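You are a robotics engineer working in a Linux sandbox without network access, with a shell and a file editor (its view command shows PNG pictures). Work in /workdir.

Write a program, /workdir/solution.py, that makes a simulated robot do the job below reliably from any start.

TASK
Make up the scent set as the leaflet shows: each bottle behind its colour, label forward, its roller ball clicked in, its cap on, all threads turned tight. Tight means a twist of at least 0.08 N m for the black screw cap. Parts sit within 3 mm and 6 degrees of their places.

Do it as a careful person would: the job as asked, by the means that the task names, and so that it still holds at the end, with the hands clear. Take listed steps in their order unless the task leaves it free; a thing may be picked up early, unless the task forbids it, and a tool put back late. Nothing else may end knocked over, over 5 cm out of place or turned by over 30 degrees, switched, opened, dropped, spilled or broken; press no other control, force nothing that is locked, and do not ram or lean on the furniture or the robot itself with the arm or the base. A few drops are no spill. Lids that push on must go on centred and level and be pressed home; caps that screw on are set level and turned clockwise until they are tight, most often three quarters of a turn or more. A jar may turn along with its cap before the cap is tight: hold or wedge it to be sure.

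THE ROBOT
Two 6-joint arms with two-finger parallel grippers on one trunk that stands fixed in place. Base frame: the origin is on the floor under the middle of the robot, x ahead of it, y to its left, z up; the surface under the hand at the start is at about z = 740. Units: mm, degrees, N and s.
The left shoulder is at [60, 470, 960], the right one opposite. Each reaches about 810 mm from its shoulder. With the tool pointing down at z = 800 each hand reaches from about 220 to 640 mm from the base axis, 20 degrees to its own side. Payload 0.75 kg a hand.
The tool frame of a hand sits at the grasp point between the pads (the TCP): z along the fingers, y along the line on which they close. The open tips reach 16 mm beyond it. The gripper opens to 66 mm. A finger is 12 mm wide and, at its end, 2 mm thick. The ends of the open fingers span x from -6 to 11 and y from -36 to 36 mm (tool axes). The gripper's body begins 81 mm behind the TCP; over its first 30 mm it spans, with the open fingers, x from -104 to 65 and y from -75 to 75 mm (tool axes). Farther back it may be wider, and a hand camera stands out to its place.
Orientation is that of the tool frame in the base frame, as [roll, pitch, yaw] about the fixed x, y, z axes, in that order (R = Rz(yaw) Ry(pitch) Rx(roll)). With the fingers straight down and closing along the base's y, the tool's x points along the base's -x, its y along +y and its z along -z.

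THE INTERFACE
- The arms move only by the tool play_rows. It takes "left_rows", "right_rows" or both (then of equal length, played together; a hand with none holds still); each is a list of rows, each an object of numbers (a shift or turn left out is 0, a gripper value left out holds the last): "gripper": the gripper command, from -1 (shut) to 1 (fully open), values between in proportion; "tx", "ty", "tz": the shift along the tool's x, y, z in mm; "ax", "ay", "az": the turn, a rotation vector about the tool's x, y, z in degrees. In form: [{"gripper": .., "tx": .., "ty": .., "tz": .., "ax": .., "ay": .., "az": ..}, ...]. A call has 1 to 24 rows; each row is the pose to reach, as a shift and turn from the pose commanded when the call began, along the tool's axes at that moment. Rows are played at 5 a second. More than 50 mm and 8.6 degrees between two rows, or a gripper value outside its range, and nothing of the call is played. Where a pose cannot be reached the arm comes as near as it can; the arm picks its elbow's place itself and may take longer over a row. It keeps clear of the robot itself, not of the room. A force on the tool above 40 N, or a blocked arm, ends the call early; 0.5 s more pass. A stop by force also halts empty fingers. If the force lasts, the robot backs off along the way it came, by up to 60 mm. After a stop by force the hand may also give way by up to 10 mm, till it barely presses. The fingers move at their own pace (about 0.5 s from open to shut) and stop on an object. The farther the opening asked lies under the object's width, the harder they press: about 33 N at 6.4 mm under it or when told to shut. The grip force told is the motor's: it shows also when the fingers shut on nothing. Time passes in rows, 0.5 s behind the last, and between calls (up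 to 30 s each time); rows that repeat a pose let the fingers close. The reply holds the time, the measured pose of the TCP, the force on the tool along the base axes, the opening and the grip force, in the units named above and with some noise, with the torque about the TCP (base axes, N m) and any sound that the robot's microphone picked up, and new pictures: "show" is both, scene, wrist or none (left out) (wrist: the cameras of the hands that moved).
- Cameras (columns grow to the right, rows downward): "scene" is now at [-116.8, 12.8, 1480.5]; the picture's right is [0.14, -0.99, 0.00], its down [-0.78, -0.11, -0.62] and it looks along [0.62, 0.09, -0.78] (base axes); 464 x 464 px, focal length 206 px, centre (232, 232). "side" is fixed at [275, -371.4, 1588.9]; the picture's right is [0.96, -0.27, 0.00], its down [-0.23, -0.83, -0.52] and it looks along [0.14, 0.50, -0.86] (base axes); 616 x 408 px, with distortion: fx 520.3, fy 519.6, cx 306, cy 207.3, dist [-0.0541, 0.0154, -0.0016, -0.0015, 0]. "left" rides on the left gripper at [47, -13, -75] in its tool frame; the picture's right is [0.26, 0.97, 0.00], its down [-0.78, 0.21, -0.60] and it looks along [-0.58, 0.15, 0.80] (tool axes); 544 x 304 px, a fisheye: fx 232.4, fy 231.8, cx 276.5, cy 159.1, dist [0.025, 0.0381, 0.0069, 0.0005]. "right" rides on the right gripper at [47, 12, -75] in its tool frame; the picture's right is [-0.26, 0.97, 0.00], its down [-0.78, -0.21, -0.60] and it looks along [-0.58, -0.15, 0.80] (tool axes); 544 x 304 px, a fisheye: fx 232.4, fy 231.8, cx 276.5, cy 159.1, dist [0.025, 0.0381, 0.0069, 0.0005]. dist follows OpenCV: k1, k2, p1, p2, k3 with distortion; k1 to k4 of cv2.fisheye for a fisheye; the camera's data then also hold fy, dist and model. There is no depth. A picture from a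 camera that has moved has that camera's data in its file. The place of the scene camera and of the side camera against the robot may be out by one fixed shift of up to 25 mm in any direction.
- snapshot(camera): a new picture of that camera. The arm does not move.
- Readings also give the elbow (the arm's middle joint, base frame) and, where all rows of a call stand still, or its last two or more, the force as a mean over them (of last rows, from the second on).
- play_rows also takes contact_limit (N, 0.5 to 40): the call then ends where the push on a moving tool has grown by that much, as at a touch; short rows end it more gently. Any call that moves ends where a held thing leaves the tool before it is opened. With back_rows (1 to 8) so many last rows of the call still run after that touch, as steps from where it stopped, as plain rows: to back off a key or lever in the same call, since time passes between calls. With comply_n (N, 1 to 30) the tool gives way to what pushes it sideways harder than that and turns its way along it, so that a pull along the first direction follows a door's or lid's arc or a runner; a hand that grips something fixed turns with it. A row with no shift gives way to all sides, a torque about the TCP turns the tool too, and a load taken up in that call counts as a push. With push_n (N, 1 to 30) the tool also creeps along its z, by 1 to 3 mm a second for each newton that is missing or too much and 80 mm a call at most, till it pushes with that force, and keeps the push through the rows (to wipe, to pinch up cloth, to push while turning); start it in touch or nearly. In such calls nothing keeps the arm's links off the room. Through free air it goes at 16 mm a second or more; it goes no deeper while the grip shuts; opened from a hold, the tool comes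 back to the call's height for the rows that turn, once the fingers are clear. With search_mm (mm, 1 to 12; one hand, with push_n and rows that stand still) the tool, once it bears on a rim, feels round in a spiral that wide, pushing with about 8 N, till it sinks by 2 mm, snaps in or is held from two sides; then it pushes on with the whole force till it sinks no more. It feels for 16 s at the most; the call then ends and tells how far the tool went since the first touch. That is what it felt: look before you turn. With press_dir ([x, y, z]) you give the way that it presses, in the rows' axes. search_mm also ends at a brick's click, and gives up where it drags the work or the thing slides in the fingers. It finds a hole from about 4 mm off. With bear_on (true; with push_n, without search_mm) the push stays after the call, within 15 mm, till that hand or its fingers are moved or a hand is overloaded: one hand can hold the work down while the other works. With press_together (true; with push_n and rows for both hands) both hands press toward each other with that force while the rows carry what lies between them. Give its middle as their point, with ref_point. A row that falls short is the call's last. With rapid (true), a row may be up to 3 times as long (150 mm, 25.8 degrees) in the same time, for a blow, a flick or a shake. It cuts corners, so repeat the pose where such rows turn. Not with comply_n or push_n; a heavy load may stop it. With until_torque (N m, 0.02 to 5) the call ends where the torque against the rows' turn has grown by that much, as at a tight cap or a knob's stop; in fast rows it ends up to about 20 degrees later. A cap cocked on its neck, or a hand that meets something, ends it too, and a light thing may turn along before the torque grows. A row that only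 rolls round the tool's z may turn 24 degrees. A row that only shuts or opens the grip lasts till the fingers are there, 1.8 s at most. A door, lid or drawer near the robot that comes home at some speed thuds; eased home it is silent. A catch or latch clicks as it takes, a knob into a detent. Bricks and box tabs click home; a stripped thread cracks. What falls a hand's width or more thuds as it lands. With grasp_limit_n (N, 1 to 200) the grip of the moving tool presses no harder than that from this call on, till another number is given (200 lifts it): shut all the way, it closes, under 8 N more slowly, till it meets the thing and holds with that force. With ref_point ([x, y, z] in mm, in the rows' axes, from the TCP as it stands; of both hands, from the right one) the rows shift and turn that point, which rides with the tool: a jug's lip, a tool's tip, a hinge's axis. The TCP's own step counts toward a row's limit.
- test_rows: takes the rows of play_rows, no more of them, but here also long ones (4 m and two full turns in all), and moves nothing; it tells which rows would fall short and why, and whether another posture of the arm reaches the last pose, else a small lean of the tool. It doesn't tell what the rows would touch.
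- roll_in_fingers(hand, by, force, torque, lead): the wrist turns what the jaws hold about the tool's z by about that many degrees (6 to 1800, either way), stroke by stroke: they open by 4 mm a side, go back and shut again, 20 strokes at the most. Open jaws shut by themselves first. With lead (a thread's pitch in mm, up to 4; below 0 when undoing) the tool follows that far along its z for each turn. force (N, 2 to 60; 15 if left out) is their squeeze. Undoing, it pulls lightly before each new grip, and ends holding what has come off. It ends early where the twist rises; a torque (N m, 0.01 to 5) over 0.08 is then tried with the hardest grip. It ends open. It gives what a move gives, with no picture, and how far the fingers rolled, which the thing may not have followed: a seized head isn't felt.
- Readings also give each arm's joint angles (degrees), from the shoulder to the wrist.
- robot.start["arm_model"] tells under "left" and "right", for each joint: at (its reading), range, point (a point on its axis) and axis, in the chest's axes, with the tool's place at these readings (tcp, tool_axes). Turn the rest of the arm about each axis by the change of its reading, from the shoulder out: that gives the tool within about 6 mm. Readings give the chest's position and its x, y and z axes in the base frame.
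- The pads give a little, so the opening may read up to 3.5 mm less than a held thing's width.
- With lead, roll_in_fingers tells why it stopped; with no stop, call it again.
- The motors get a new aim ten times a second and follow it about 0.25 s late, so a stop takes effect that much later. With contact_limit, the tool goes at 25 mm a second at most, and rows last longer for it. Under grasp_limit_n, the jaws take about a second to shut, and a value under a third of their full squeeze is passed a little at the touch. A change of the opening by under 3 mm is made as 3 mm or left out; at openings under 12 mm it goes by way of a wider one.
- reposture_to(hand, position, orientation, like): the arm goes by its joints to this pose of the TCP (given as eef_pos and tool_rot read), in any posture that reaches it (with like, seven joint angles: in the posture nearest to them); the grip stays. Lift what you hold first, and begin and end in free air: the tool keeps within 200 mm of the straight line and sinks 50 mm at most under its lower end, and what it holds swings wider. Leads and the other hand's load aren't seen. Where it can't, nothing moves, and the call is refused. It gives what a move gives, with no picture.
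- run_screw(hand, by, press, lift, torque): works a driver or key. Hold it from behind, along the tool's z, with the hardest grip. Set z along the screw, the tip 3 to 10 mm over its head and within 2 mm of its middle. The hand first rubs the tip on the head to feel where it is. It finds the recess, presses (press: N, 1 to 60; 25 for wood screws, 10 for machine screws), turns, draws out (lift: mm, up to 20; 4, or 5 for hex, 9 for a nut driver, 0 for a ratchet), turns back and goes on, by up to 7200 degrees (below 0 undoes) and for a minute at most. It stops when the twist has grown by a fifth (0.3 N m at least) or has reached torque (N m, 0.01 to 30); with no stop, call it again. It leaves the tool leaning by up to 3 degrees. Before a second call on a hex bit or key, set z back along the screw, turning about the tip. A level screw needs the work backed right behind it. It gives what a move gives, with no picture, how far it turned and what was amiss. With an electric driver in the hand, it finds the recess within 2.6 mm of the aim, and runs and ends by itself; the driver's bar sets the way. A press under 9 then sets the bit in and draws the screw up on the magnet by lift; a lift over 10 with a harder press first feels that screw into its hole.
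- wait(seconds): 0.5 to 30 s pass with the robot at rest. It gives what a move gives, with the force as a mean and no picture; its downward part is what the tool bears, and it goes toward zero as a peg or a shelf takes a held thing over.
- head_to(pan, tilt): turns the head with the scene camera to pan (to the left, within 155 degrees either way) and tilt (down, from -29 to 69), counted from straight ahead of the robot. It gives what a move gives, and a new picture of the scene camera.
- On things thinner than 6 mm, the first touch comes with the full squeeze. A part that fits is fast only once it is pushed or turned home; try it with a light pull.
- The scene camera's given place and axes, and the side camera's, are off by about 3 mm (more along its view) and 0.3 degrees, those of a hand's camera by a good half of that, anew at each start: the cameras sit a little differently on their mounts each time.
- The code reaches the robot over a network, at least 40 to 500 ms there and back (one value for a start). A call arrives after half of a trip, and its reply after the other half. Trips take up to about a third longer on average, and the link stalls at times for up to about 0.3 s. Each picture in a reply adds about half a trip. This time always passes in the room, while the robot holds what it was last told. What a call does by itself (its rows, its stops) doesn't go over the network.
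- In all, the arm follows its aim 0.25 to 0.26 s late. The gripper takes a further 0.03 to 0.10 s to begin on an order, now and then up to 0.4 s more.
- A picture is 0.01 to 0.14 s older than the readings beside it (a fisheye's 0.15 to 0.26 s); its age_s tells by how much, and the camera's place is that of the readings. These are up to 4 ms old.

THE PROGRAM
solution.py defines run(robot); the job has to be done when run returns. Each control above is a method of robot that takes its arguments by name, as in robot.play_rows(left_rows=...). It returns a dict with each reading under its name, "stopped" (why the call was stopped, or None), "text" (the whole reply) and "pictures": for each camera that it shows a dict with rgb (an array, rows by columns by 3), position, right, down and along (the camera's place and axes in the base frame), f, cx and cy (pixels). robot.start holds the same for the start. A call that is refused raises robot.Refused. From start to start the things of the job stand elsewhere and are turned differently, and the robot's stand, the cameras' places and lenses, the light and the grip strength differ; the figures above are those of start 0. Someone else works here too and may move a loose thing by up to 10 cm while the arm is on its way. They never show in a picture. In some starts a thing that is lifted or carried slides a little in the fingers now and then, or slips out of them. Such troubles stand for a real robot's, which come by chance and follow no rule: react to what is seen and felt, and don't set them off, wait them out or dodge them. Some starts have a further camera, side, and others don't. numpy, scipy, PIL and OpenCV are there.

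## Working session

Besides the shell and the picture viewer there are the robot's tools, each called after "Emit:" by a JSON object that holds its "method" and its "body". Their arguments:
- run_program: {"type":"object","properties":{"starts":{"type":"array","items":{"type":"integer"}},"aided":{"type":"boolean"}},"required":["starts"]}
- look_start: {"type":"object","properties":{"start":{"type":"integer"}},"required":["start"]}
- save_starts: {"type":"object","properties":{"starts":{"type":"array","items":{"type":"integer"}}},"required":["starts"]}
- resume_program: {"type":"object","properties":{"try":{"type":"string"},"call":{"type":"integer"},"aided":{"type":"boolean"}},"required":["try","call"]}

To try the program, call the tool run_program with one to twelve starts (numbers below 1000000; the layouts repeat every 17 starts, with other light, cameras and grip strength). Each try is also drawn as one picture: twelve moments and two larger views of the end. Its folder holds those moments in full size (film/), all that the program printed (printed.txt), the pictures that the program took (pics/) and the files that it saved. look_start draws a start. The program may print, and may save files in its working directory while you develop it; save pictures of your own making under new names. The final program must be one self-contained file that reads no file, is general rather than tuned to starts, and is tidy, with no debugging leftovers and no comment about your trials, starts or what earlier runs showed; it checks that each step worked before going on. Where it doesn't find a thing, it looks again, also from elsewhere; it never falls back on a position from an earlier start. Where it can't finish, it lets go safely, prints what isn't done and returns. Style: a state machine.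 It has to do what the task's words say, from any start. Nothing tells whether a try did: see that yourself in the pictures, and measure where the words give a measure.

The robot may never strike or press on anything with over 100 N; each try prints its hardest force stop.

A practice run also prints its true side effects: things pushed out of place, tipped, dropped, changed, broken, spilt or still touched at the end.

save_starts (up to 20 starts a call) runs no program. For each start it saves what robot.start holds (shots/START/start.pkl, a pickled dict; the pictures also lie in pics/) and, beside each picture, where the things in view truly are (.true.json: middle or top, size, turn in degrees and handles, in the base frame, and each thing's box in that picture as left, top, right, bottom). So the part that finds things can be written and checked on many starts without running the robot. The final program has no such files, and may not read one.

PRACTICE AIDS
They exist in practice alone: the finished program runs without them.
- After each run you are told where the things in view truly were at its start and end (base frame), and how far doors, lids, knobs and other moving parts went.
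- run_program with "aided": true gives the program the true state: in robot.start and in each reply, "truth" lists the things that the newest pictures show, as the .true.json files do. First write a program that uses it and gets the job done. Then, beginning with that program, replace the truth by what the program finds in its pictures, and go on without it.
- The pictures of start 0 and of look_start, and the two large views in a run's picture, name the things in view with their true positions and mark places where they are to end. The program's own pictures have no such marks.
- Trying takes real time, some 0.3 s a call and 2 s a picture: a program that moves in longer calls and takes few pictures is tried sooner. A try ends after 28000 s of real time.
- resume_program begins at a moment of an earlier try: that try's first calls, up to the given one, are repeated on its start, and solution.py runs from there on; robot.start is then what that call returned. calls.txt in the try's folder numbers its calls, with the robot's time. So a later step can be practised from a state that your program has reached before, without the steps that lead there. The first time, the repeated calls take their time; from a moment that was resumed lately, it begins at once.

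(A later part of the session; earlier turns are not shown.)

```bash
cd /workdir; cat parts/70_job.py
```

```text
# ---------------------------------------------------------------- the job

class Job:
    """The state machine. Each state is a method that returns the name of the next one."""

    def __init__(self, robot):
        self.robot = robot
        self.arms = [Arm(robot, "left"), Arm(robot, "right")]
        self.survey = Survey(self.arms)
        self.bench = Bench(self.survey)
        self.planner = Planner(self.bench, self.arms)
        self.hands = [Hand(arm, self.planner) for arm in self.arms]
        self.hand = self.hands[0]
        self.colour, self.kind, self.part, self.move = None, None, None, None  # the step of the leaflet that is in hand
        self.block_known, self.stock_taken = False, False
        self.hints = {}  # for each kind, where a part was lost or only glimpsed
        self.visits, self.given_up = Counter(), set()
        self.state = "orient"

    def run(self):
        while self.state:
            self.step()

    def step(self):
        self.visits[self.state] += 1
        self.visits[self.state, self.colour, self.kind] += 1
        try:
            self.state = getattr(self, self.state)()
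        except (Trouble, self.robot.Refused) as trouble:
            print(f"Trouble in {self.state}: {trouble}")
            self.state = "recover" if self.visits["recover"] < 40 else None

    def tried(self, state):
        """How often a state has been entered for the step that is in hand."""
        return self.visits[state, self.colour, self.kind]

    def use(self, arm):
        """Gives the room to one arm."""
        other = self.hands[1 - self.arms.index(arm)]
        self.hand = other
        other.park()
        self.hand = self.hands[self.arms.index(arm)]
        return self.hand

    def nearest_first(self, point):
        return sorted(self.arms, key=lambda arm: norm(arm.shoulder - point))

    def choose(self):
        """Goes by the leaflet: the block, then all bottles, all roller balls and all caps."""
        if self.visits["choose"] > 250 or self.visits["recover"] > 30:
            return "finish"
        if not self.block_known:
            return "locate_block" if self.visits["locate_block"] < 8 else "finish"
        if not self.stock_taken:
            return "take_stock"
        if not self.planner.block_is_handy() and self.visits["slide_block"] < 8:
            return self.clear_the_way() or "slide_block"
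        for level, colour in itertools.product(range(3), COLOURS):
            stack = self.bench.stacks[colour]
            if colour in self.given_up or len(stack) > level and stack[level].fast:
                continue
            self.colour, self.kind = colour, (BOTTLES[colour], ROLLER, CAP)[level]
            if self.tried("recover") > 7:
                self.given_up.add(colour)
                continue
            if len(stack) > level:
                self.part = stack[level]
                return "click_roller" if self.kind is ROLLER else "screw_cap"
            parts = [part for part in self.bench.loose if part.kind is self.kind]
            if not parts:
                return "find"
            self.part = min(parts, key=lambda part: part.middle[0] + 2 * part.tilt + 300 * part.snags)
            return "fetch" if self.part.sure else "examine"
        return "finish"

    def clear_the_way(self):
        """The state that finds or stands up a round part, which could roll away when the sliding block rocks the board."""
        self.colour = None
        for self.kind in (ROLLER, CAP):
            if self.bench.missing(self.kind) and not self.tried("find"):
                return "find"
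            for self.part in self.bench.loose:
                if self.part.kind is self.kind and self.part.tilt > 45 and not self.part.snags and self.tried("fetch") < 12:
                    return "fetch" if self.part.sure else "examine"
        return None

    # getting to know the table

    def orient(self):
        """Clears the scene camera's view and finds the board."""
        for hand in self.hands:
            arm = hand.arm
            self.survey.see_fingers(View(self.robot.start["pictures"][arm.side], arm))
            hand.go(arm.sweep(arm.q, arm.solve(parking(arm))))
            hand.parked = True
        view = self.scene()
        board, score = best_match(view, BOARD_PATTERN, TABLE_Z + BOARD_HEIGHT, (480, 70), 200, range(-30, 31, 2), 6)
        print("board", score)
        self.survey.place("board", board, [15, 15, 0.3, 0.1, 0.1, 2])
        self.survey.place("block", shifted(board, Z * BLOCK_HEIGHT), np.ones(6))
        return "locate_block"

    def scene(self):
        return View(self.robot.snapshot(camera="scene")["pictures"]["scene"])

    def areas(self):
        """Points from over which the whole of the table within reach can be seen."""
        on_board = [apply(self.bench.board, [0, y, 15]) for y in (0, 220, -220)]
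        return on_board + [np.array([280, y, TABLE_Z + 15]) for y in (-30, 220, -250)]

    def locate_block(self):
        """Looks for the block with the scene camera, and where that fails with the hands' cameras."""
        for hand in self.hands:
            hand.park()
        for area in [None] + self.areas():
            if area is None:
                view, around, radius = self.scene(), (400, 30), 280
            else:
                hand = self.use(self.nearest_first(area)[0])
                view, around, radius = hand.view_of(area, 200, hand.heading_to(area), 10), area, 160
            if view is None:
                continue
            block, score = best_match(view, BLOCK_PATTERN, TABLE_Z + BLOCK_HEIGHT + 8, around, radius, range(0, 360, 5), 4)
            print("locate", area, score, block[:3, 3], heading_of(block[:3, 0]))
            if score > 0.12:
                block[2, 3] = self.bench.ground(block[:3, 3], bare=True)[0] + BLOCK_HEIGHT
                if self.block_found_at(block):
                    return "choose"
        raise Trouble("the block is not to be seen")

    def block_found_at(self, rough):
        """Measures the block, and with it the arms, from three sides with each hand. Tells whether the views agree."""
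        self.survey.place("block", rough, [20, 20, 5, 3, 3, 6])
        agreed = 0
        for arm in sorted(self.nearest_first(rough[:3, 3]), key=lambda arm: self.hands[self.arms.index(arm)].parked):
            hand, locked = self.use(arm), False
            for heading, distance in ((0, 150), (70, 100), (-70, 100)):
                block = self.bench.block
                view = hand.view_of(block[:3, 3], distance, hand.heading_to(block[:3, 3]) + heading * arm.sign)
                if view is None:
                    continue
                seen_at, yaws = block, heading_of(block[:3, 0]) + np.arange(-14, 15, 2)
                if not locked:
                    seen_at, score = best_match(view, BLOCK_PATTERN, block[2, 3], block[:3, 3], 70, yaws, 2.5)
                    print("match", score, twist_between(block, seen_at))
                hiding = [corners for part in self.bench.loose for corners in part.corners]
                hiding += [apply(seen_at @ inverse(block), corners) for part in self.bench.placed for corners in part.corners]
                if self.survey.update(view, "block", hiding, None if locked else seen_at):
                    agreed, locked = agreed + 1, True
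                    if not self.stock_taken:
                        self.survey.update(view, "board", BLOCK.corners(self.bench.block))
                print("block", agreed, arm.offsets, self.bench.block[:3, 3])
            if not agreed:
                break
        self.block_known = agreed >= 2
        return self.block_known

    def take_stock(self):
        """Finds the parts at each end of the board."""
        for arm in sorted(self.arms, key=lambda arm: arm is not self.hand.arm):
            hand = self.use(arm)
            middle = apply(self.bench.board, [0, 220 * arm.sign, 15 + 10 * arm.sign])
            views = [view for view in (hand.view_of(middle, 150, heading * arm.sign, 15) for heading in (-80, 0, 80)) if view]
            for view in views:
                self.survey.update(view, "board", BLOCK.corners(self.bench.block))
            for kind in BOTTLES.values() if arm.side == "left" else (CAP, ROLLER):
                self.take_note(kind, views)
        self.stock_taken = True
        return "choose"

    def take_note(self, kind, views):
        """Adds the missing parts of a kind that two of these views show. Tells whether there were any."""
        missing, found = self.bench.missing(kind), []
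        for part in self.bench.search(kind, views)[:missing] if missing and views else ():
            if sum(view.sample(view.free, np.vstack(part.corners)).mean() > 0.5 for view in views) > 1:
                self.bench.add(part)
                found.append(part)
            else:
                self.hints[kind] = part.middle
        for part in found:
            for view, free in self.bench.sights(part, views):
                part.read_marks(view, free)
            print("found", kind.name, part.middle, round(part.tilt), part.votes)
        return bool(found)

    def slide_block(self):
        """Draws the heavy block along the table to where both hands can work on it."""
        path = self.planner.block_path()
        chosen = self.planner.block_grip(path)
        if chosen is None:
            raise Trouble("no grip on the block is within reach")
        arm, grip, thickness, path = chosen
        hand = self.use(arm)
        hand.travel(backed(self.bench.block @ grip, HOVER + 10), thickness + 2 * FINGER_GAP)
        self.see_block(hand.look())
        self.block_known = False
        hand.close_on(self.bench.block @ grip, thickness, 20)
        try:
            hand.drag(grip, path)
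        except Trouble as trouble:
            print(f"The block was not drawn all the way: {trouble}")
        hand.release()
        self.survey.doubt("board", [2, 2, 0, 0, 0, 0.4])
        self.block_found_at(self.bench.block)
        return "choose"

    # looking closely

    def hidden_by_load(self, view):
        return self.hand.held.kind.shape.corners(view.tool @ self.hand.in_hand) if self.hand.held else []

    def see_block(self, view):
        """Corrects the block's pose by a close view, from the posture in which the hand is about to act."""
        hiding = [corners for part in self.bench.parts for corners in part.corners] + self.hidden_by_load(view)
        block, score = BLOCK.fit(self.bench.block, [(view, view.free_of(hiding))], [3, 3, 0.7, 0, 0, 1.5])
        print("  block", round(score, 2), twist_between(self.bench.block, block))
        if score < 0.45:
            self.block_known = False
            raise Trouble("the block is not where it was")
        self.survey.poses["block"] = block

    def see_part(self, part, view):
        """Corrects the pose of a part that stands or lies by a close view. Tells whether it is there."""
        sights = self.bench.sights(part, [view], self.hidden_by_load(view))
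        T, score = None, 0.0
        for shift in (0, X, -X, Y, -Y) if sights else ():
            for handicap, guess in zip((0, 0.08), part.either_way()):
                fit, agreement = self.bench.fit_resting(Part(part.kind, shifted(guess, 7.5 * shift)), sights, 5.0, (12, 6, 3, 2))
                if agreement - handicap > score:
                    T, score = fit, agreement - handicap
            if score > 0.75:
                break
        print("  see", part.kind.name, round(score, 2), twist_between(part.T, T) if score else None)
        if score < 0.55:
            return False
        part.votes *= angle_between(part.T[:3, 2], T[:3, 2]) < 90
        part.T = T
        part.read_marks(*sights[0])
        return True

    def see_stack(self, view, least=0.45):
        """Corrects the poses of the block and of the topmost part in the pocket by a close view.

        Returns how high that part sits above its place, or None if it is not there.
        """
        self.see_block(view)
        if not self.bench.stacks[self.colour]:
            return None
        part = self.bench.stacks[self.colour][-1]
        kind, place = part.kind, self.bench.place_for(part.kind, self.colour)
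        part.T = shifted(place, Z * np.clip(part.T[2, 3] - place[2, 3], 0, kind.depth) * (not part.fast))
        sights = self.bench.sights(part, [view], self.hidden_by_load(view))
        guesses = [part.T] + [shifted(place, Z * kind.depth * share) for share in (0, 0.5, 1) if not part.fast]
        spread = [1.2, 1.2, 0, 0, 0, 0] if part.fast else [0.6, 0.6, 3, 0, 0, 0]
        fits = [kind.shape.fit(T, sights, spread, (6, 3, 2), sunk=kind.hidden) for T in guesses if sights]
        T, score = max(fits, key=lambda fit: fit[1], default=(place, 0.0))
        print("  stack", kind.name, round(score, 2), twist_between(place, T)[:3])
        if score < least:
            return None
        part.T = T
        return T[2, 3] - place[2, 3]

    # fetching

    def lose(self, part):
        """Forgets where a part was, but for a hint where to look for it."""
        print(f"The {part.kind.name} is not where it was.")
        self.hints[part.kind] = part.middle
        self.bench.forget(part)
        return "find"

    def find(self):
        """Looks for a missing part, first around where it was last, then all over the table."""
        if self.colour and self.kind in self.hints and self.found_in_place():
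            return "choose"
        near = self.hints.get(self.kind, apply(self.bench.board, Y * (-220 if self.kind.round else 220)))
        areas, swing = sorted(self.areas(), key=lambda area: norm(area - near)), 25 * self.tried("find") % 75
        for _ in range(len(areas) + 3):
            if not areas and self.kind not in self.hints:
                break
            area = self.hints.pop(self.kind) if self.kind in self.hints else areas.pop(0)
            area = np.r_[area[:2], self.bench.ground(area)[0] + 15]
            hand = self.use(self.nearest_first(area)[0])
            views = [hand.view_of(area, 150, hand.heading_to(area) + heading + swing, 15) for heading in (-100, -25, 50)]
            if self.take_note(self.kind, [view for view in views if view]):
                return "choose"
        if any(part.kind is self.kind for part in self.bench.loose):
            return "choose"
        raise Trouble(f"no {self.kind.name} is to be seen")

    def found_in_place(self):
        """Tells whether a part that was lost over its place has gone into it, and if so takes note of it."""
        part = Part(self.kind, self.bench.place_for(self.kind, self.colour))
        if norm((part.middle - self.hints[self.kind])[:2]) > 15:
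            return False
        self.bench.add(part, self.colour)
        for heading in (-60, 60):
            view = self.hand.view_of(apply(part.T, Z * self.kind.height), 60, self.hand.heading_to(part.middle) + heading, 10)
            height = self.see_stack(view, least=0.65) if view else None
            if height is not None and (self.kind.round or height < 3.5):
                part.fast = not self.kind.round
                return True
        self.bench.forget(part)
        return False

    def examine(self):
        """Looks at the faces that have not been seen, to find a bottle's label or a cap's opening."""
        part = self.part
        hand = self.use(self.nearest_first(part.middle)[0])
        for _ in range(4):
            outward = hand.heading_to(part.middle)
            faces = [(vote - abs(wrap(heading_of(-normal) - outward)) / 1800, heading_of(-normal))
                     for vote, (_, normal) in zip(part.votes, part.marks()) if normal[2] > -0.5]
            view = hand.view_of(part.middle, 70, max(faces)[1], 15)
            if view and not self.see_part(part, view):
                return self.lose(part)
            print("examine", part.votes)
            if part.sure:
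                return "fetch"
        raise Trouble(f"it is not clear which way the {part.kind.name} faces")

    def fetch(self):
        """Picks up the part in a grip that suits its next move."""
        part, place = self.part, self.bench.place_for(self.kind, self.colour) if self.colour else None
        self.move = move = self.planner.plan(part, place, self.bench.stacks.get(self.colour, ()))
        if move is None:
            raise Trouble(f"the {part.kind.name} is out of reach")
        hand, expected = self.use(move.arm), part.T
        hand.travel(backed(part.skewed(move.skew) @ move.grip, HOVER), 2 * (part.kind.radius + move.gap))
        if not self.see_part(part, hand.look()):
            return self.lose(part)
        change = twist_between(expected, part.T)
        if norm(change[:3]) > 14 or norm(change[3:]) > 15 or not part.sure:
            return "choose"
        part.T = part.skewed(move.skew)
        hand.take(part, move.grip)
        print("took", part.kind.name, hand.arm.side, hand.arm.width, hand.in_hand[:3, 3], inverse(move.grip)[:3, 3])
        self.bench.forget(part)
        hand.move(shifted(hand.arm.T, Z * 28), step=8)
        return self.delivery()

    def delivery(self):
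        """The state that brings the held part to the target of its move."""
        final = self.colour and norm((self.move.target - self.bench.place_for(self.kind, self.colour))[:3, 3]) < 20
        return "insert" if final else "set_down"

    def carry(self, height):
        """Brings the part to this height over its target, and sees how it sits in the fingers. Returns the view."""
        hand, tool = self.hand, self.move.target @ self.move.grip
        hides_target = hand.held.kind.round and 0 < tool[2, 0] < 0.5
        hand.travel(backed(tool, height) if hides_target else shifted(tool, Z * height))
        view = hand.look()
        hand.see_held(view)
        return view

    def set_down(self):
        """Puts the part on a free spot, from where it can be taken in a better grip."""
        hand, part = self.hand, self.hand.held
        self.carry(25)
        hand.dip(self.move.target, 3, within=2.0)
        hand.release()
        part.T = pose(np.r_[part.T[:2, 3], self.move.target[2, 3]], self.move.target)
        self.bench.add(part)
        return "choose"

    # assembling

    def insert(self):
        """Puts the held part into its pocket, into the bottle's neck or over it."""
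        hand, kind, stack = self.hand, self.kind, self.bench.stacks[self.colour]
        self.see_stack(self.carry(kind.overhead))
        rim = shifted(self.bench.place_for(kind, self.colour), Z * kind.depth)
        if stack:
            rim[:2, 3] = stack[-1].T[:2, 3]
        hand.arm.sounds = ""
        if not (hand.put_over(rim) if kind is CAP else hand.put_in(rim)):
            raise Trouble(f"the {kind.name} does not go into its place")
        self.part.T = hand.load
        self.bench.add(self.part, self.colour)
        if not kind.round:
            return "seat_bottle"
        if kind is CAP or hand.lean > 15:
            hand.release()
        return "click_roller" if kind is ROLLER else "screw_cap"

    def seat_bottle(self):
        """Lowers the bottle to the bottom of its pocket and checks how it stands."""
        hand, part = self.hand, self.part
        target = self.bench.place_for(self.kind, self.colour)
        hand.go(hand.arm.line(hand.tool_for(target), 4), learn=False)
        hand.sink(hand.height_over(target) + 3, rows=1)
        hand.release()
        part.T = target
        height = self.see_stack(hand.look())
        part.fast = height is not None and height < 3.5
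        return "choose" if part.fast else self.lose(part)

    def stand_over(self, roll):
        """Brings a hand upright over the part that sits on its bottle. Returns the grip for it, or None if it is not there."""
        part, arms = self.part, sorted(self.arms, key=lambda arm: arm is not self.hand.arm)
        move = self.planner.upright_move(part, self.bench.stacks[self.colour], arms, roll)
        if move is None:
            raise Trouble(f"no hand can stand upright over the {self.colour} bottle")
        hand = self.use(move.arm)
        hand.travel(backed(part.T @ move.grip, HOVER), 2 * (part.kind.radius + FINGER_GAP))
        turn, view = part.T[:3, :3] @ move.grip[:3, :3], hand.look()
        height = self.see_stack(view)
        if height is None:
            return None
        if part.kind is ROLLER and height < 5:  # it rests on its bead, which gives its distance better than the camera does
            ray = apply(part.T, Z * part.kind.pinches[0]) - view.eye
            part.T = shifted(part.T, ray / ray[2] * (part.kind.depth - part.kind.drop - height))
        return pose(apply(move.grip, AXIAL_PINCH), part.T[:3, :3].T @ turn) @ pose(-AXIAL_PINCH)

    def click_roller(self):
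        """Presses the roller ball home, in the grip or with the fingertips on its top.

        It has to be heard to snap, or else to bear the full push several times and sit low.
        """
        part, tries = self.part, self.tried("click_roller")
        if not self.hand.held:
            grip = self.stand_over(45 if tries % 2 else -45)
            if grip is None:
                return self.lose(part)
            if tries % 3:
                self.hand.touch(pose(apply(part.T, Z * ROLLER.height), part.T @ grip) @ pose(-TIPS))
            else:
                self.hand.take(part, grip)
        hand = self.hand
        hand.press()
        hand.release()
        height = self.see_stack(hand.look())
        if height is None:
            return self.lose(part)
        part.fast = "snap" in hand.arm.sounds.split("pop")[-1] or tries > 3 and height < 3
        if not part.fast:
            raise Trouble("the roller ball has not clicked in")
        return "choose"

    def screw_cap(self):
        """Gives the cap one stroke. It is done when the twist has risen and it sits down on the bottle's shoulder."""
        part, grip = self.part, self.stand_over(-STROKE / 2)
        if grip is None:
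            return self.lose(part)
        hand = self.hand
        hand.take(part, grip)
        tight = hand.screw()
        hand.release()
        if not tight and self.tried("screw_cap") < 9:
            hand.wind_back()
            return "screw_cap"
        height = self.see_stack(hand.look())
        part.fast = tight and height is not None and height < 4
        if not part.fast:
            raise Trouble("the cap is not screwed home")
        return "choose"

    # ending

    def recover(self):
        """Gets the hand clear. A part that is still loose in the fingers is tried again, or else put aside."""
        hand, part = self.hand, self.hand.held
        if self.part:
            self.part.snags += 1
        if part and part not in self.bench.placed and hand.arm.width > 7:
            if hand.holds():
                hand.move(shifted(hand.arm.T, Z * 30), step=10)
                if self.block_known and 0 < self.tried("insert") % 3:
                    return self.delivery()
            else:
                hand.hold_by_top()
            self.move = self.planner.move_aside(hand.arm, part, hand.in_hand) or self.move
            return self.delivery()
        hand.release()
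        if part and part not in self.bench.placed:
            return self.lose(part)
        return "choose"

    def finish(self):
        for hand in self.hands:
            hand.park()
        for colour, stack in self.bench.stacks.items():
            done = sum(part.fast for part in stack)
            if done < 3:
                print(f"Not done for the {colour} bottle: {', '.join(STEPS[done:])}.")


def run(robot):
    Job(robot).run()
```

```bash
cd /workdir; cat parts/55_parts.py parts/60_plan.py
```

```text
# ---------------------------------------------------------------- the small parts

class Part:
    """A bottle, roller ball or cap whose pose is known. It moves with the estimate of the thing that it is tied to."""

    def __init__(self, kind, T):
        self.kind, self._local, self._poses, self._base = kind, T, {"room": pose()}, "room"
        self.votes = np.zeros(len(kind.aliases))  # for each of the poses that share its outline
        self.fast = False  # whether it is seated, clicked in or screwed tight
        self.snags = 0  # how often a step with it has gone wrong

    @property
    def T(self):
        return self._poses[self._base] @ self._local

    @T.setter
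    def T(self, T):
        self._local = inverse(self._poses[self._base]) @ T

    def tie_to(self, poses, name):
        self._local, self._poses, self._base = inverse(poses[name]) @ self.T, poses, name

    @property
    def middle(self):
        return apply(self.T, Z * self.kind.height / 2)

    @property
    def tilt(self):
        return angle_between(self.T[:3, 2], Z)

    @property
    def corners(self):
        return self.kind.shape.corners(self.T)

    @property
    def sure(self):
        """Whether it is known which face bears the label, or which end is open."""
        return len(self.votes) == 1 or self.votes[0] - self.votes[1:].max() > 0.6

    def skewed(self, angle):
        """Its pose when turned about the vertical through the place where it is pinched."""
        pivot = pose(apply(self.T, Z * self.kind.pinches[0]))
        return spun(pivot, angle) @ inverse(pivot) @ self.T

    def either_way(self):
        """Its pose and, if it lies, the pose that has its thick body in the same place but its thin end at the other side."""
        pivot = pose(apply(self.T, Z * (self.kind.pinches[0] if self.kind.round else SHOULDER / 2)))
        return [self.T] + [spun(pivot, 180) @ inverse(pivot) @ self.T] * (self.tilt > 45 and self.kind is not CAP)

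    def marks(self):
        """For each alias, the middle of the face that would bear the label or the opening, and that face's normal."""
        middle, normal = (np.zeros(3), -Z) if self.kind is CAP else (np.array([0, -14, 43]), -Y)
        return [(apply(self.T @ alias, middle), (self.T @ alias)[:3, :3] @ normal) for alias in self.kind.aliases]

    def read_marks(self, view, free):
        """Lets a view vote on where the label or the opening is, and renames the axes to suit."""
        if len(self.votes) == 1:
            return
        for i, (alias, (middle, normal)) in enumerate(zip(self.kind.aliases, self.marks())):
            facing = unit(view.eye - middle) @ normal
            points = apply(self.T @ alias, MOUTH_POINTS if self.kind is CAP else LABEL_POINTS)
            seen = view.sample(free, points) > 0
            if facing < 0.27 or seen.mean() < 0.7 or norm(view.eye - middle) > 280:
                continue
            if self.kind is CAP:
                inner, rim = np.split(view.sample(view.value, points), 2)
                evidence = (0.47 - np.median(inner) / max(np.median(rim), 0.01)) / 0.12
            else:
                tint = chroma_of(tones_of(TINTS["like " + self.kind.cue]))
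                face = np.median(view.sample(view.tones, points)[seen], axis=0)
                foot = np.median(view.sample(view.tones, apply(self.T @ alias, BARE_POINTS)), axis=0)
                evidence = 0.65 + 2 * (face - foot)[np.argmin(tint)] - 5 * face @ tint / (tint @ tint)  # a label is pale and grey
            self.votes[i] += np.clip(evidence, -1, 1) * min(1, facing / 0.5)
        best = int(np.argmax(self.votes))
        self.T, self.votes = self.T @ self.kind.aliases[best], np.roll(self.votes, -best)

    def solids(self):
        kind = self.kind
        if kind is ROLLER:
            return [Solid(self.T, 16, 16, PLUG, 23, 8), Solid(self.T, 11, 11, 0, PLUG, 5.5)]
        if kind is CAP:
            return [Solid(self.T, 26, 26, 0, kind.height, 13)]
        return [Solid(self.T, 28, 28, 0, SHOULDER, 3), Solid(self.T, 17, 17, SHOULDER, NECK_TOP, 8.5)]


class Bench:
    """What is known of everything on the table."""

    def __init__(self, survey):
        self.survey, self.loose = survey, []
        self.stacks = {colour: [] for colour in COLOURS}  # the parts that are in place, from the bottle upwards

    @property
    def board(self):
        return self.survey.poses["board"]

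    @property
    def block(self):
        return self.survey.poses["block"]

    @property
    def placed(self):
        return [part for stack in self.stacks.values() for part in stack]

    @property
    def parts(self):
        return self.loose + self.placed

    def missing(self, kind):
        return kind.count - sum(part.kind is kind for part in self.parts)

    def add(self, part, colour=None):
        """Takes note of a part that lies loose, or that is in its place for this colour."""
        part.tie_to(self.survey.poses, "block" if colour else "board")
        (self.stacks[colour] if colour else self.loose).append(part)

    def forget(self, part):
        for parts in [self.loose, *self.stacks.values()]:
            if part in parts:
                parts.remove(part)

    def place_for(self, kind, colour):
        """Where a part of this colour's bottle belongs."""
        return self.block @ pose(POCKETS[colour] + Z * (kind.level - POCKET_DEPTH))

    def ground(self, points, bare=False):
        """The height of the surface under these points, without the block if bare, and whether that is the rack."""
        def over(T, length, width):
            return np.all(np.abs(apply(inverse(T), points)[..., :2]) < [length / 2, width / 2], axis=-1)
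        rack = over(self.board @ RACK_ON_BOARD, RACK_LENGTH, RACK_WIDTH)
        z = np.where(over(self.board, BOARD_DEPTH + 4, BOARD_LENGTH + 4), self.board[2, 3], TABLE_Z) + rack * RACK_HEIGHT
        return np.where(over(self.block, BLOCK_LENGTH, BLOCK_WIDTH) & (not bare), self.block[2, 3], z), rack

    def rest_pose(self, kind, middle, heading=None):
        """The pose of a part that stands with its middle over this point, or lies there with its top to the heading."""
        z, in_rack = self.ground(np.asarray(middle, float))
        if heading is None:
            return upright([middle[0], middle[1], z - PLUG * (in_rack and kind is ROLLER)])
        return pose([middle[0], middle[1], z + kind.radius], rot(Z * heading) @ rot(Y * 90)) @ pose(-Z * kind.height / 2)

    def sights(self, part, views, held=()):
        """The views that are near enough to the part, each with the pixels where nothing known stands before it."""
        sights = []
        for view in views:
            distance = norm(part.middle - view.eye)
            if distance < 360 and view.sample(view.free, np.vstack(part.corners)).any():
                bodies = [corners for other in self.parts if norm(other.middle - part.middle) > 14
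                          and norm(other.middle - view.eye) < distance + 5 for corners in other.corners] + list(held)
                if part.middle[2] < self.block[2, 3] - 5 and self._behind_block(view.eye, part.middle):
                    bodies += BLOCK.corners(self.block)
                sights.append((view, view.free_of(bodies)))
        return sights

    def _behind_block(self, eye, point):
        ray = np.linspace(point, eye, 60)
        solid = Solid(self.block, BLOCK_LENGTH, BLOCK_WIDTH, -BLOCK_HEIGHT, 0)
        return solid.distance(ray).min() < solid.distance(point) - 1

    def fit_resting(self, part, sights, doubt, reaches=(8, 4, 2, 2)):
        """Fits a part that stands or lies. Returns its pose and how well it agrees with the pictures."""
        lying = part.tilt > 45
        spread = [doubt, doubt, 1.0, 1.0 * lying, 1.0 * lying, 15 * (lying or not part.kind.round)]
        sunk = self.ground(part.middle)[0] - part.T[2, 3]
        return part.kind.shape.fit(part.T, sights, spread, reaches, part.middle, sunk * (sunk > 4))

    def search(self, kind, views):
        """The loose parts of a kind that these views show and that are not known yet, the surest first."""
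        found = []
        for seed in self._seeds(kind, views):
            if any(norm((part.middle - seed)[:2]) < part.kind.radius + 3 for part in self.parts + [f[1] for f in found]):
                continue
            score, part = self._explain(kind, seed, views)
            if score > 0.55:
                found.append((score, part))
        fresh = []
        for _, part in sorted(found, key=lambda item: -item[0]):
            if all(min(s.distance(part.middle) for s in other.solids()) > 0.6 * kind.radius for other in self.parts + fresh):
                fresh.append(part)
        return fresh

    def _seeds(self, kind, views, cell=3.0):
        """The places where the kind's cue gathers, in all views at once."""
        x, y = np.meshgrid(np.arange(-360, BOARD_DEPTH / 2 + 25, cell), np.arange(-450, 420, cell))
        grid = apply(self.board, np.stack([x, y, 0 * x], -1))
        ground, in_rack = self.ground(grid)
        known = [corners for part in self.parts for corners in part.corners]
        frees = [view.free_of(known + (BLOCK.corners(self.block) if kind is ROLLER else [])) for view in views]
        seeds = []
        for height in {kind.radius, 0.5 * kind.height if kind.round else 50.0}:
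            grid[..., 2] = ground + height - PLUG / 2 * in_rack * (kind is ROLLER)
            votes, seen = 0.0, 0.3
            for view, free in zip(views, frees):
                weight = view.sample(free, grid) * (np.linalg.norm(grid - view.eye, axis=-1) < 360)
                votes, seen = votes + view.sample(view.cue(kind.cue), grid) * weight, seen + weight
            votes = (votes / seen * (grid[..., 0] > 170)).astype(np.float32)
            votes = cv2.GaussianBlur(votes, (0, 0), 0.5 * kind.radius / cell) - cv2.GaussianBlur(votes, (0, 0), 2 * kind.radius / cell)
            peaks = (votes > 0.12) & (votes == cv2.dilate(votes, np.ones((5, 5), np.uint8)))
            seeds += zip(votes[peaks], grid[peaks])
        return [seed for _, seed in sorted(seeds, key=lambda item: -item[0])[:8 + 4 * kind.count]]

    def _explain(self, kind, seed, views):
        """The standing or lying part near a seed that fits the views best, with its score."""
        sights = self.sights(Part(kind, self.rest_pose(kind, seed)), views)
        standing = [self.rest_pose(kind, seed) @ pose(R=rot(Z * yaw)) for yaw in ([0] if kind.round else [0, 30, 60])]
        lying = [self.rest_pose(kind, seed, heading) for heading in range(0, 180 if kind is CAP else 360, 30)]
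        best = (0.0, None)
        for guesses in (standing, lying) if sights else ():
            rough = sorted((self.fit_resting(Part(kind, T), sights, 8, (10, 5)) for T in guesses), key=lambda item: -item[1])
            for T in [T for fit in rough[:3] for T in Part(kind, fit[0]).either_way()]:
                T, score = self.fit_resting(Part(kind, T), sights, 4, (4, 2, 2))
                best = max(best, (score * (self._filled(Part(kind, T), sights) > 0.45), Part(kind, T)), key=lambda item: item[0])
            if best[0] > 0.8:
                break
        return best

    @staticmethod
    def _filled(part, sights):
        """How much of the part's inside shows its cue."""
        kind = part.kind
        heights = (10, 16) if kind is ROLLER else np.linspace(0.15, 0.8, 4) * kind.height
        points = apply(part.T, np.vstack([ring(0.75 * kind.radius, z, 8) for z in heights]))
        seen = [view.sample(view.cue(kind.cue), points)[view.sample(free, points) > 0] for view, free in sights]
        return float(np.concatenate(seen).mean()) if sum(map(len, seen)) else 0.0


# ---------------------------------------------------------------- planning

PINCH = np.array([1.0, 0, 13])  # the point of the tool at which the pads bear
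AXIAL_PINCH = np.array([0.4, 0, 13])  # the same for a part that is to turn about the wrist's axis
TIPS = np.array([3.5, 0, 16])  # the middle of the fingers' ends
STROKE = 320.0  # how far the wrist rolls in one go
HOVER = 45.0  # how far back the tool stands for a look at what it is about to take
FINGER_GAP = 6.0

FINGER_POINTS = np.vstack([np.linspace(corners[:2], corners[2:], 5).reshape(-1, 3) for piece, count in zip(FINGER, (14, 4))
                           for corners in np.linspace(piece[:4], piece[-4:], count)])
PALM_POINTS = np.vstack([[[x, y, -76] for x in np.linspace(-108, 69, 13) for y in np.linspace(-79, 79, 11)],
                         box(44, 70, -68, -66) + X * 47, box(177, 158, -135, -111) - X * 19.5, ring(60, -200, 8)])

BEAM = Solid(pose(), 392, 1400, 0, 826)  # the part of its own body that the robot keeps the hands away from

# grip: the tool's pose in the part's axes; target: the part's next pose; gap: between the part and each open finger;
# skew: how far the closing fingers turn a lying part
Move = namedtuple("Move", "cost arm grip target gap skew", defaults=[FINGER_GAP, 0.0])


def parking(arm):
    return tool_down([330, 440 * arm.sign, 990], 0)


def hand_points(opening):
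    finger = FINGER_POINTS + Y * opening / 2
    return np.vstack([finger, finger * [1, -1, 1], PALM_POINTS])


def gap_to(solids, points):
    """The least distance of the points from the solids, as far as it is under 40 mm."""
    low, high = points.min(0) - 40, points.max(0) + 40
    near = [s for s in solids if np.all((s.centre + s.radius > low) & (s.centre - s.radius < high))]
    return min([40.0] + [float(s.distance(points).min()) for s in near])


class Planner:
    """Chooses the arm, the grip and the way."""

    def __init__(self, bench, arms):
        self.bench, self.arms = bench, arms

    def surfaces(self, block=True):
        """What the fingertips may come close to."""
        board = self.bench.board
        solids = [Solid(pose(Z * TABLE_Z), 3000, 3000, -500, 0), Solid(board, BOARD_DEPTH, BOARD_LENGTH, -BOARD_HEIGHT, 0),
                  Solid(board @ RACK_ON_BOARD, RACK_LENGTH, RACK_WIDTH, 0, RACK_HEIGHT)]
        return solids + [Solid(self.bench.block, BLOCK_LENGTH, BLOCK_WIDTH, -BLOCK_HEIGHT, 0)] * block

    def things(self, without=()):
        """What the hand has to keep well away from: the parts, the leaflet that leans behind the board, and the robot."""
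        leaflet = Solid(self.bench.board @ pose([125, 0, -BOARD_HEIGHT], rot(Y * 20)), 30, 500, 0, 300)
        return [solid for part in self.bench.parts if part not in without for solid in part.solids()] + [leaflet, BEAM]

    def rate(self, arm, tool, opening, surfaces, things):
        """What it costs to bring the open hand to this pose and away again; infinite where that cannot be done."""
        hand = hand_points(opening)
        points = apply(tool, hand)
        if gap_to(surfaces, points) < 1.2:
            return np.inf
        q = arm.solve(tool)
        if q is None or any(arm.within_range(arm.refine(T, q)) is None for T in (backed(tool, HOVER), shifted(tool, Z * 35))):
            return np.inf
        gap = gap_to(things, np.vstack([points] + [apply(backed(tool, back), hand) for back in (HOVER / 2, HOVER)]))
        if gap < 2.5:
            return np.inf
        return 6 / gap + 3 * ramp(q[2], 80, 33) ** 2 + ramp(q[4], 35, 20) + abs(q[3]) / 90 + (q[5] / 200) ** 2

    # parts

    def plan(self, part, goal=None, below=()):
        """The next move that takes a part to its goal on the parts below: straight there, or else to a better spot.

        With no goal, the part is only to be stood up. Returns None if no hand can take it.
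        """
        lying = part.tilt > 45 and part.kind.round
        for gap, skew in itertools.product((FINGER_GAP, 3.0), (0, 15, -15, 28, -28) if lying else (0,)):
            move = self._next_move(part, part.skewed(skew), goal, list(below), gap)
            if move:
                return move._replace(gap=gap, skew=skew)
        return None

    def _next_move(self, part, start, goal, below, gap):
        kind, rated = part.kind, {}
        surfaces, things = self.surfaces(), self.things([part] + below)

        def rate(arm, tool):
            key = (arm.side, tool.round(2).tobytes())
            if key not in rated:
                rated[key] = self.rate(arm, tool, 2 * (kind.radius + gap), surfaces, things)
            return rated[key]

        def to_goal(T):
            return self._best_move(kind, T, [] if goal is None else [goal], kind.steepest, rate)

        move = to_goal(start)
        if move or not self._best_move(kind, start, [start], 144, rate):
            return move
        for spot in self._free_spots(part):
            standing = [spun(self.bench.rest_pose(kind, spot), yaw) for yaw in range(0, 360, 360 if kind.round else 30)]
            standing = [T for T in standing if goal is None or to_goal(T)]
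            move = self._best_move(kind, start, standing, 144, rate)
            if move is None:
                lying = [self.bench.rest_pose(kind, spot, heading) for heading in range(0, 360, 45)]
                lying = [T for T in lying if self._best_move(kind, T, standing[:3], 144, rate)]
                move = self._best_move(kind, start, lying, 144, rate, any_face=True)
            if move:
                break
        return move

    def _best_move(self, kind, T, targets, steepest, rate, any_face=False):
        """The cheapest way to take a part from the pose T to one of the targets, or None."""
        best = Move(np.inf, None, None, None)
        for (base, grip), arm in itertools.product(self._grips(kind, steepest), self.arms):
            if base >= best.cost or not targets or not self._spins(kind, targets[0], grip, 90):
                continue
            picks = [(rate(arm, spun(T, spin) @ grip), spin) for spin in self._spins(kind, T, grip, 15 if kind.round else 90)]
            for cost, spin in sorted(picks)[:1 if kind.round else 4]:
                for target in targets if base + cost < best.cost else ():
                    for again in self._spins(kind, target, grip, 15 if kind.round else 90) if kind.round or any_face else [spin]:
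                        total = base + cost + rate(arm, spun(target, again) @ grip)
                        if total < best.cost:
                            best = Move(total, arm, spun(np.eye(4), spin) @ grip, spun(target, again - spin))
        return best if best.arm else None

    @staticmethod
    def _grips(kind, steepest):
        """The grips on a part with their costs, the cheapest first. A roller ball is aimed best when seen along its axis."""
        grips = []
        for lean, (rank, height) in itertools.product(range(-steepest, steepest + 1, 12), enumerate(kind.pinches)):
            awry = 2 * abs(lean + 12) if kind is ROLLER and steepest < 90 else min(abs(lean), abs(abs(lean) - 90))
            grips.append((0.04 * awry + 0.3 * rank, tool_down(Z * height, 0, lean) @ pose(-PINCH)))
        return sorted(grips, key=lambda item: item[0])

    @staticmethod
    def _spins(kind, T, grip, step):
        """The turns of a grip about the part's axis at which the fingers close level and point well downwards."""
        tools = {spin: spun(T, spin) @ grip for spin in range(0, 360, step if abs(T[2, 2]) > 0.7 else 90)}
        return [spin for spin, tool in tools.items() if abs(tool[2, 1]) < 0.35 and tool[2, 2] < -0.6]

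    def upright_move(self, part, stack, arms, roll):
        """The first of these arms that can take a part in its place from straight above, with its wrist at this roll."""
        surfaces, things = self.surfaces(), self.things(stack)
        for arm, spin in itertools.product(arms, (0, 180)):
            q = arm.solve(spun(part.T, spin) @ tool_down(Z * part.kind.pinches[0], 0) @ pose(-PINCH))
            if q is not None:
                tool = arm.forward(q - arm.clockwise * (arm.clockwise @ q - roll))
                grip = tool_down(Z * part.kind.pinches[0], heading_of(-(inverse(part.T) @ tool)[:3, 0])) @ pose(-AXIAL_PINCH)
                if self.rate(arm, part.T @ grip, 2 * (part.kind.radius + FINGER_GAP), surfaces, things) < np.inf:
                    return Move(0, arm, grip, part.T)
        return None

    def move_aside(self, arm, part, in_hand):
        """A move that stands or lays the held part on a free spot, right under it if it can be, in the grip that it has; or None."""
        kind, now, grip = part.kind, arm.T @ in_hand, inverse(in_hand)
        surfaces, things, lying = self.surfaces(), self.things(), angle_between(now[:3, 2], Z) > 45
        level = rot(np.cross(now[:3, 2], now[:3, 2] * [1, 1, 0] if lying else Z) / RAD) @ now[:3, :3]
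        around = apply(now, Z * kind.height / 2) + ring(kind.height / 2 if lying else kind.radius + 5, 0, 8)
        around[:, 2] = self.bench.ground(around)[0]
        clear = np.ptp(around[:, 2]) < 1 and gap_to(things + surfaces[2:], around + Z * 5) > 8
        for spot in [around.mean(0)] * int(clear) + self._free_spots(part):
            middle = [*spot[:2], self.bench.ground(spot)[0] + (kind.radius if lying else kind.height / 2)]
            moves = []
            for yaw in range(-150, 181, 30):
                target = pose(middle, rot(Z * yaw) @ level) @ pose(-Z * kind.height / 2)
                cost = self.rate(arm, target @ grip, 2 * (kind.radius + FINGER_GAP), surfaces, things)
                moves.append(Move(cost + abs(yaw) / 30, arm, grip, target))
            best = min(moves, key=lambda move: move.cost)
            if best.cost < np.inf:
                return best
        return None

    def _free_spots(self, part):
        """Level places with room around them, where a part can be set down to be taken anew."""
        board = self.bench.board
        spots = [np.array([x, y, TABLE_Z]) for x in (250, 290) for y in (-300, -230, 170, 240)]
        spots += [apply(board, [x, y, 0]) for x in (-65, -20) for y in range(-120, 121, 40)]
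        solids = self.things([part]) + self.surfaces()[2:]
        spots = [spot for spot in spots if gap_to(solids, spot[None] + Z * 5) >= 40 and norm((spot - part.middle)[:2]) > 30]
        return sorted(spots, key=lambda spot: norm(spot - part.middle) + 150 * (spot[2] > TABLE_Z + 1))[:8]

    # travel

    def route(self, arm, goal, body, step):
        """Joint paths up, across and down to the goal, as low as the hand and its load stay clear."""
        end = arm.solve(goal)
        if end is None:
            end = arm.within_range(arm.refine(goal, arm.q), slack=9)
        if end is None:
            raise Trouble(f"the {arm.side} arm cannot reach a pose")
        solids = self.surfaces() + self.things()
        for level in np.arange(min(arm.p[2], goal[2, 3]), 1100, 12):
            first, last = self._raised(arm, arm.q, level), self._raised(arm, end, level)
            across = arm.sweep(first, last, step)
            postures = np.linspace([first] + across[:-1], across, 2, endpoint=False).reshape(-1, 6).tolist() + [last]
            if all(gap_to(solids, apply(arm.forward(q), body)) > 9 for q in postures):
                break
        up = arm.line(arm.forward(first)) if level > arm.p[2] + 1 else []
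        down = arm.line(goal, start=last) if level > goal[2, 3] + 1 else []
        return up, across, down

    @staticmethod
    def _raised(arm, q, level):
        """The posture with the tool lifted to a level, and drawn towards the shoulder if it reaches no higher."""
        T = arm.forward(q)
        inward = unit((arm.shoulder - T[:3, 3]) * [1, 1, 0])
        for drawn in (0, 4, 8, 16, 32, -16, -32) if level > T[2, 3] else ():
            raised = arm.within_range(arm.refine(shifted(T, Z * (level - T[2, 3]) + inward * drawn), q), slack=4)
            if raised is not None:
                return raised
        return q

    def viewpoint(self, arm, point, offset, heading, lean=0.0):
        """A tool pose that has the point at this offset in the tool's axes, leaning outwards as far as reach asks; or None."""
        outward = np.cross(unit((point - arm.shoulder) * [1, 1, 0]), Z)
        solids = self.surfaces() + self.things()
        for extra in sorted(range(-20, 51, 5), key=abs):
            R = rot(outward * extra) @ tool_down(point, heading, lean)[:3, :3]
            T = pose(point - R @ offset, R)
            if arm.solve(T) is not None and gap_to(solids, apply(T, hand_points(arm.opening))) > 10:
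                return T
        return None

    # the block

    def block_is_handy(self):
        """Whether the block lies flat where the right hand can stand upright over every pocket."""
        block = self.bench.block
        tops = [apply(block, POCKETS[colour] + Z * 110) for colour in COLOURS]
        corners = apply(inverse(self.bench.board), BLOCK.corners(block)[0])
        return (angle_between(block[:3, 2], Z) < 2.5 and corners[:, 0].max() < -BOARD_DEPTH / 2 - 2
                and all(norm((top - self.arms[1].shoulder)[:2]) < 595 and norm((top - self.arms[0].shoulder)[:2]) < 650
                        for top in tops))

    def block_path(self):
        """Places (x, y, yaw) along which the block can slide to the bare table in front of the board."""
        block = self.bench.block
        start = np.array([*block[:2, 3], heading_of(block[:3, 0])])
        solids = self.things(self.bench.placed)[:-1] + self.surfaces()[2:3]
        outline = rectangle(-Z * 28, X * BLOCK_LENGTH / 2, Y * BLOCK_WIDTH / 2, 7.0, 0.0)[0]

        def places(a, b):
            return np.linspace(a, b, int(norm((b - a) * [1, 1, 2]) / 12) + 2)[1:]

        def cost(path):
            points = [apply(upright([x, y, self.bench.board[2, 3] + BLOCK_HEIGHT], yaw), outline) for x, y, yaw in path]
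            gaps = np.array([min(gap_to(solids, P), P[:, 0].min() - 165) for P in points])
            return len(path) + np.sum(np.maximum(35 - gaps, 0) ** 3) / 1500

        paths = []
        for turn in (wrap(90 - start[2]), wrap(-90 - start[2])):
            end = np.array([*WORKPLACE, start[2] + turn])
            for dx, dy, share in itertools.product((0, -40, -80, -120), (-80, -40, 0, 40), (-0.2, 0, 0.5, 1)):
                via = start + [dx, dy, share * turn]
                paths.append(np.vstack([places(start, via), places(via, end)]))
        return min(sorted(paths, key=len)[:80], key=cost)

    def block_grip(self, path):
        """The arm, the grip on a wall between or beside the pockets, that wall's thickness, and how much of the path it serves."""
        block, things, best = self.bench.block, self.things(self.bench.placed), (np.inf, None)
        walls = [([x, 9], 90, 25) for x in (0, -55, 55)] + [([x, -21], 0, 30) for x in (-27.5, 27.5, -82.5, 82.5)]
        for arm, (site, heading, thickness), flip, lean in itertools.product(self.arms, walls, (0, 180), (0, 15, -15, 30, -30)):
            tip = np.r_[site, -13] + direction(heading + flip) * (2.8 + 0.24 * lean)
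            grip = tool_down(tip, heading + flip, lean) @ pose(-Z * 16)
            cost = self.rate(arm, block @ grip, thickness + 2 * FINGER_GAP, self.surfaces(block=False), self.things())
            q, served = arm.solve(block @ grip), 0
            for x, y, yaw in path if cost < np.inf else ():
                tool = upright([x, y, block[2, 3]], yaw) @ grip
                q = arm.within_range(arm.refine(tool, q))
                if q is None or gap_to(things, apply(tool, hand_points(thickness))) < 5:
                    break
                served += 1
            cost += norm(site) / 30 + abs(lean) / 20 + 8 * (1 - served / len(path)) + 2 * (served < len(path))
            if served >= min(3, len(path)) and cost < best[0]:
                best = (cost, (arm, grip, thickness, path[:served]))
        return best[1]
```

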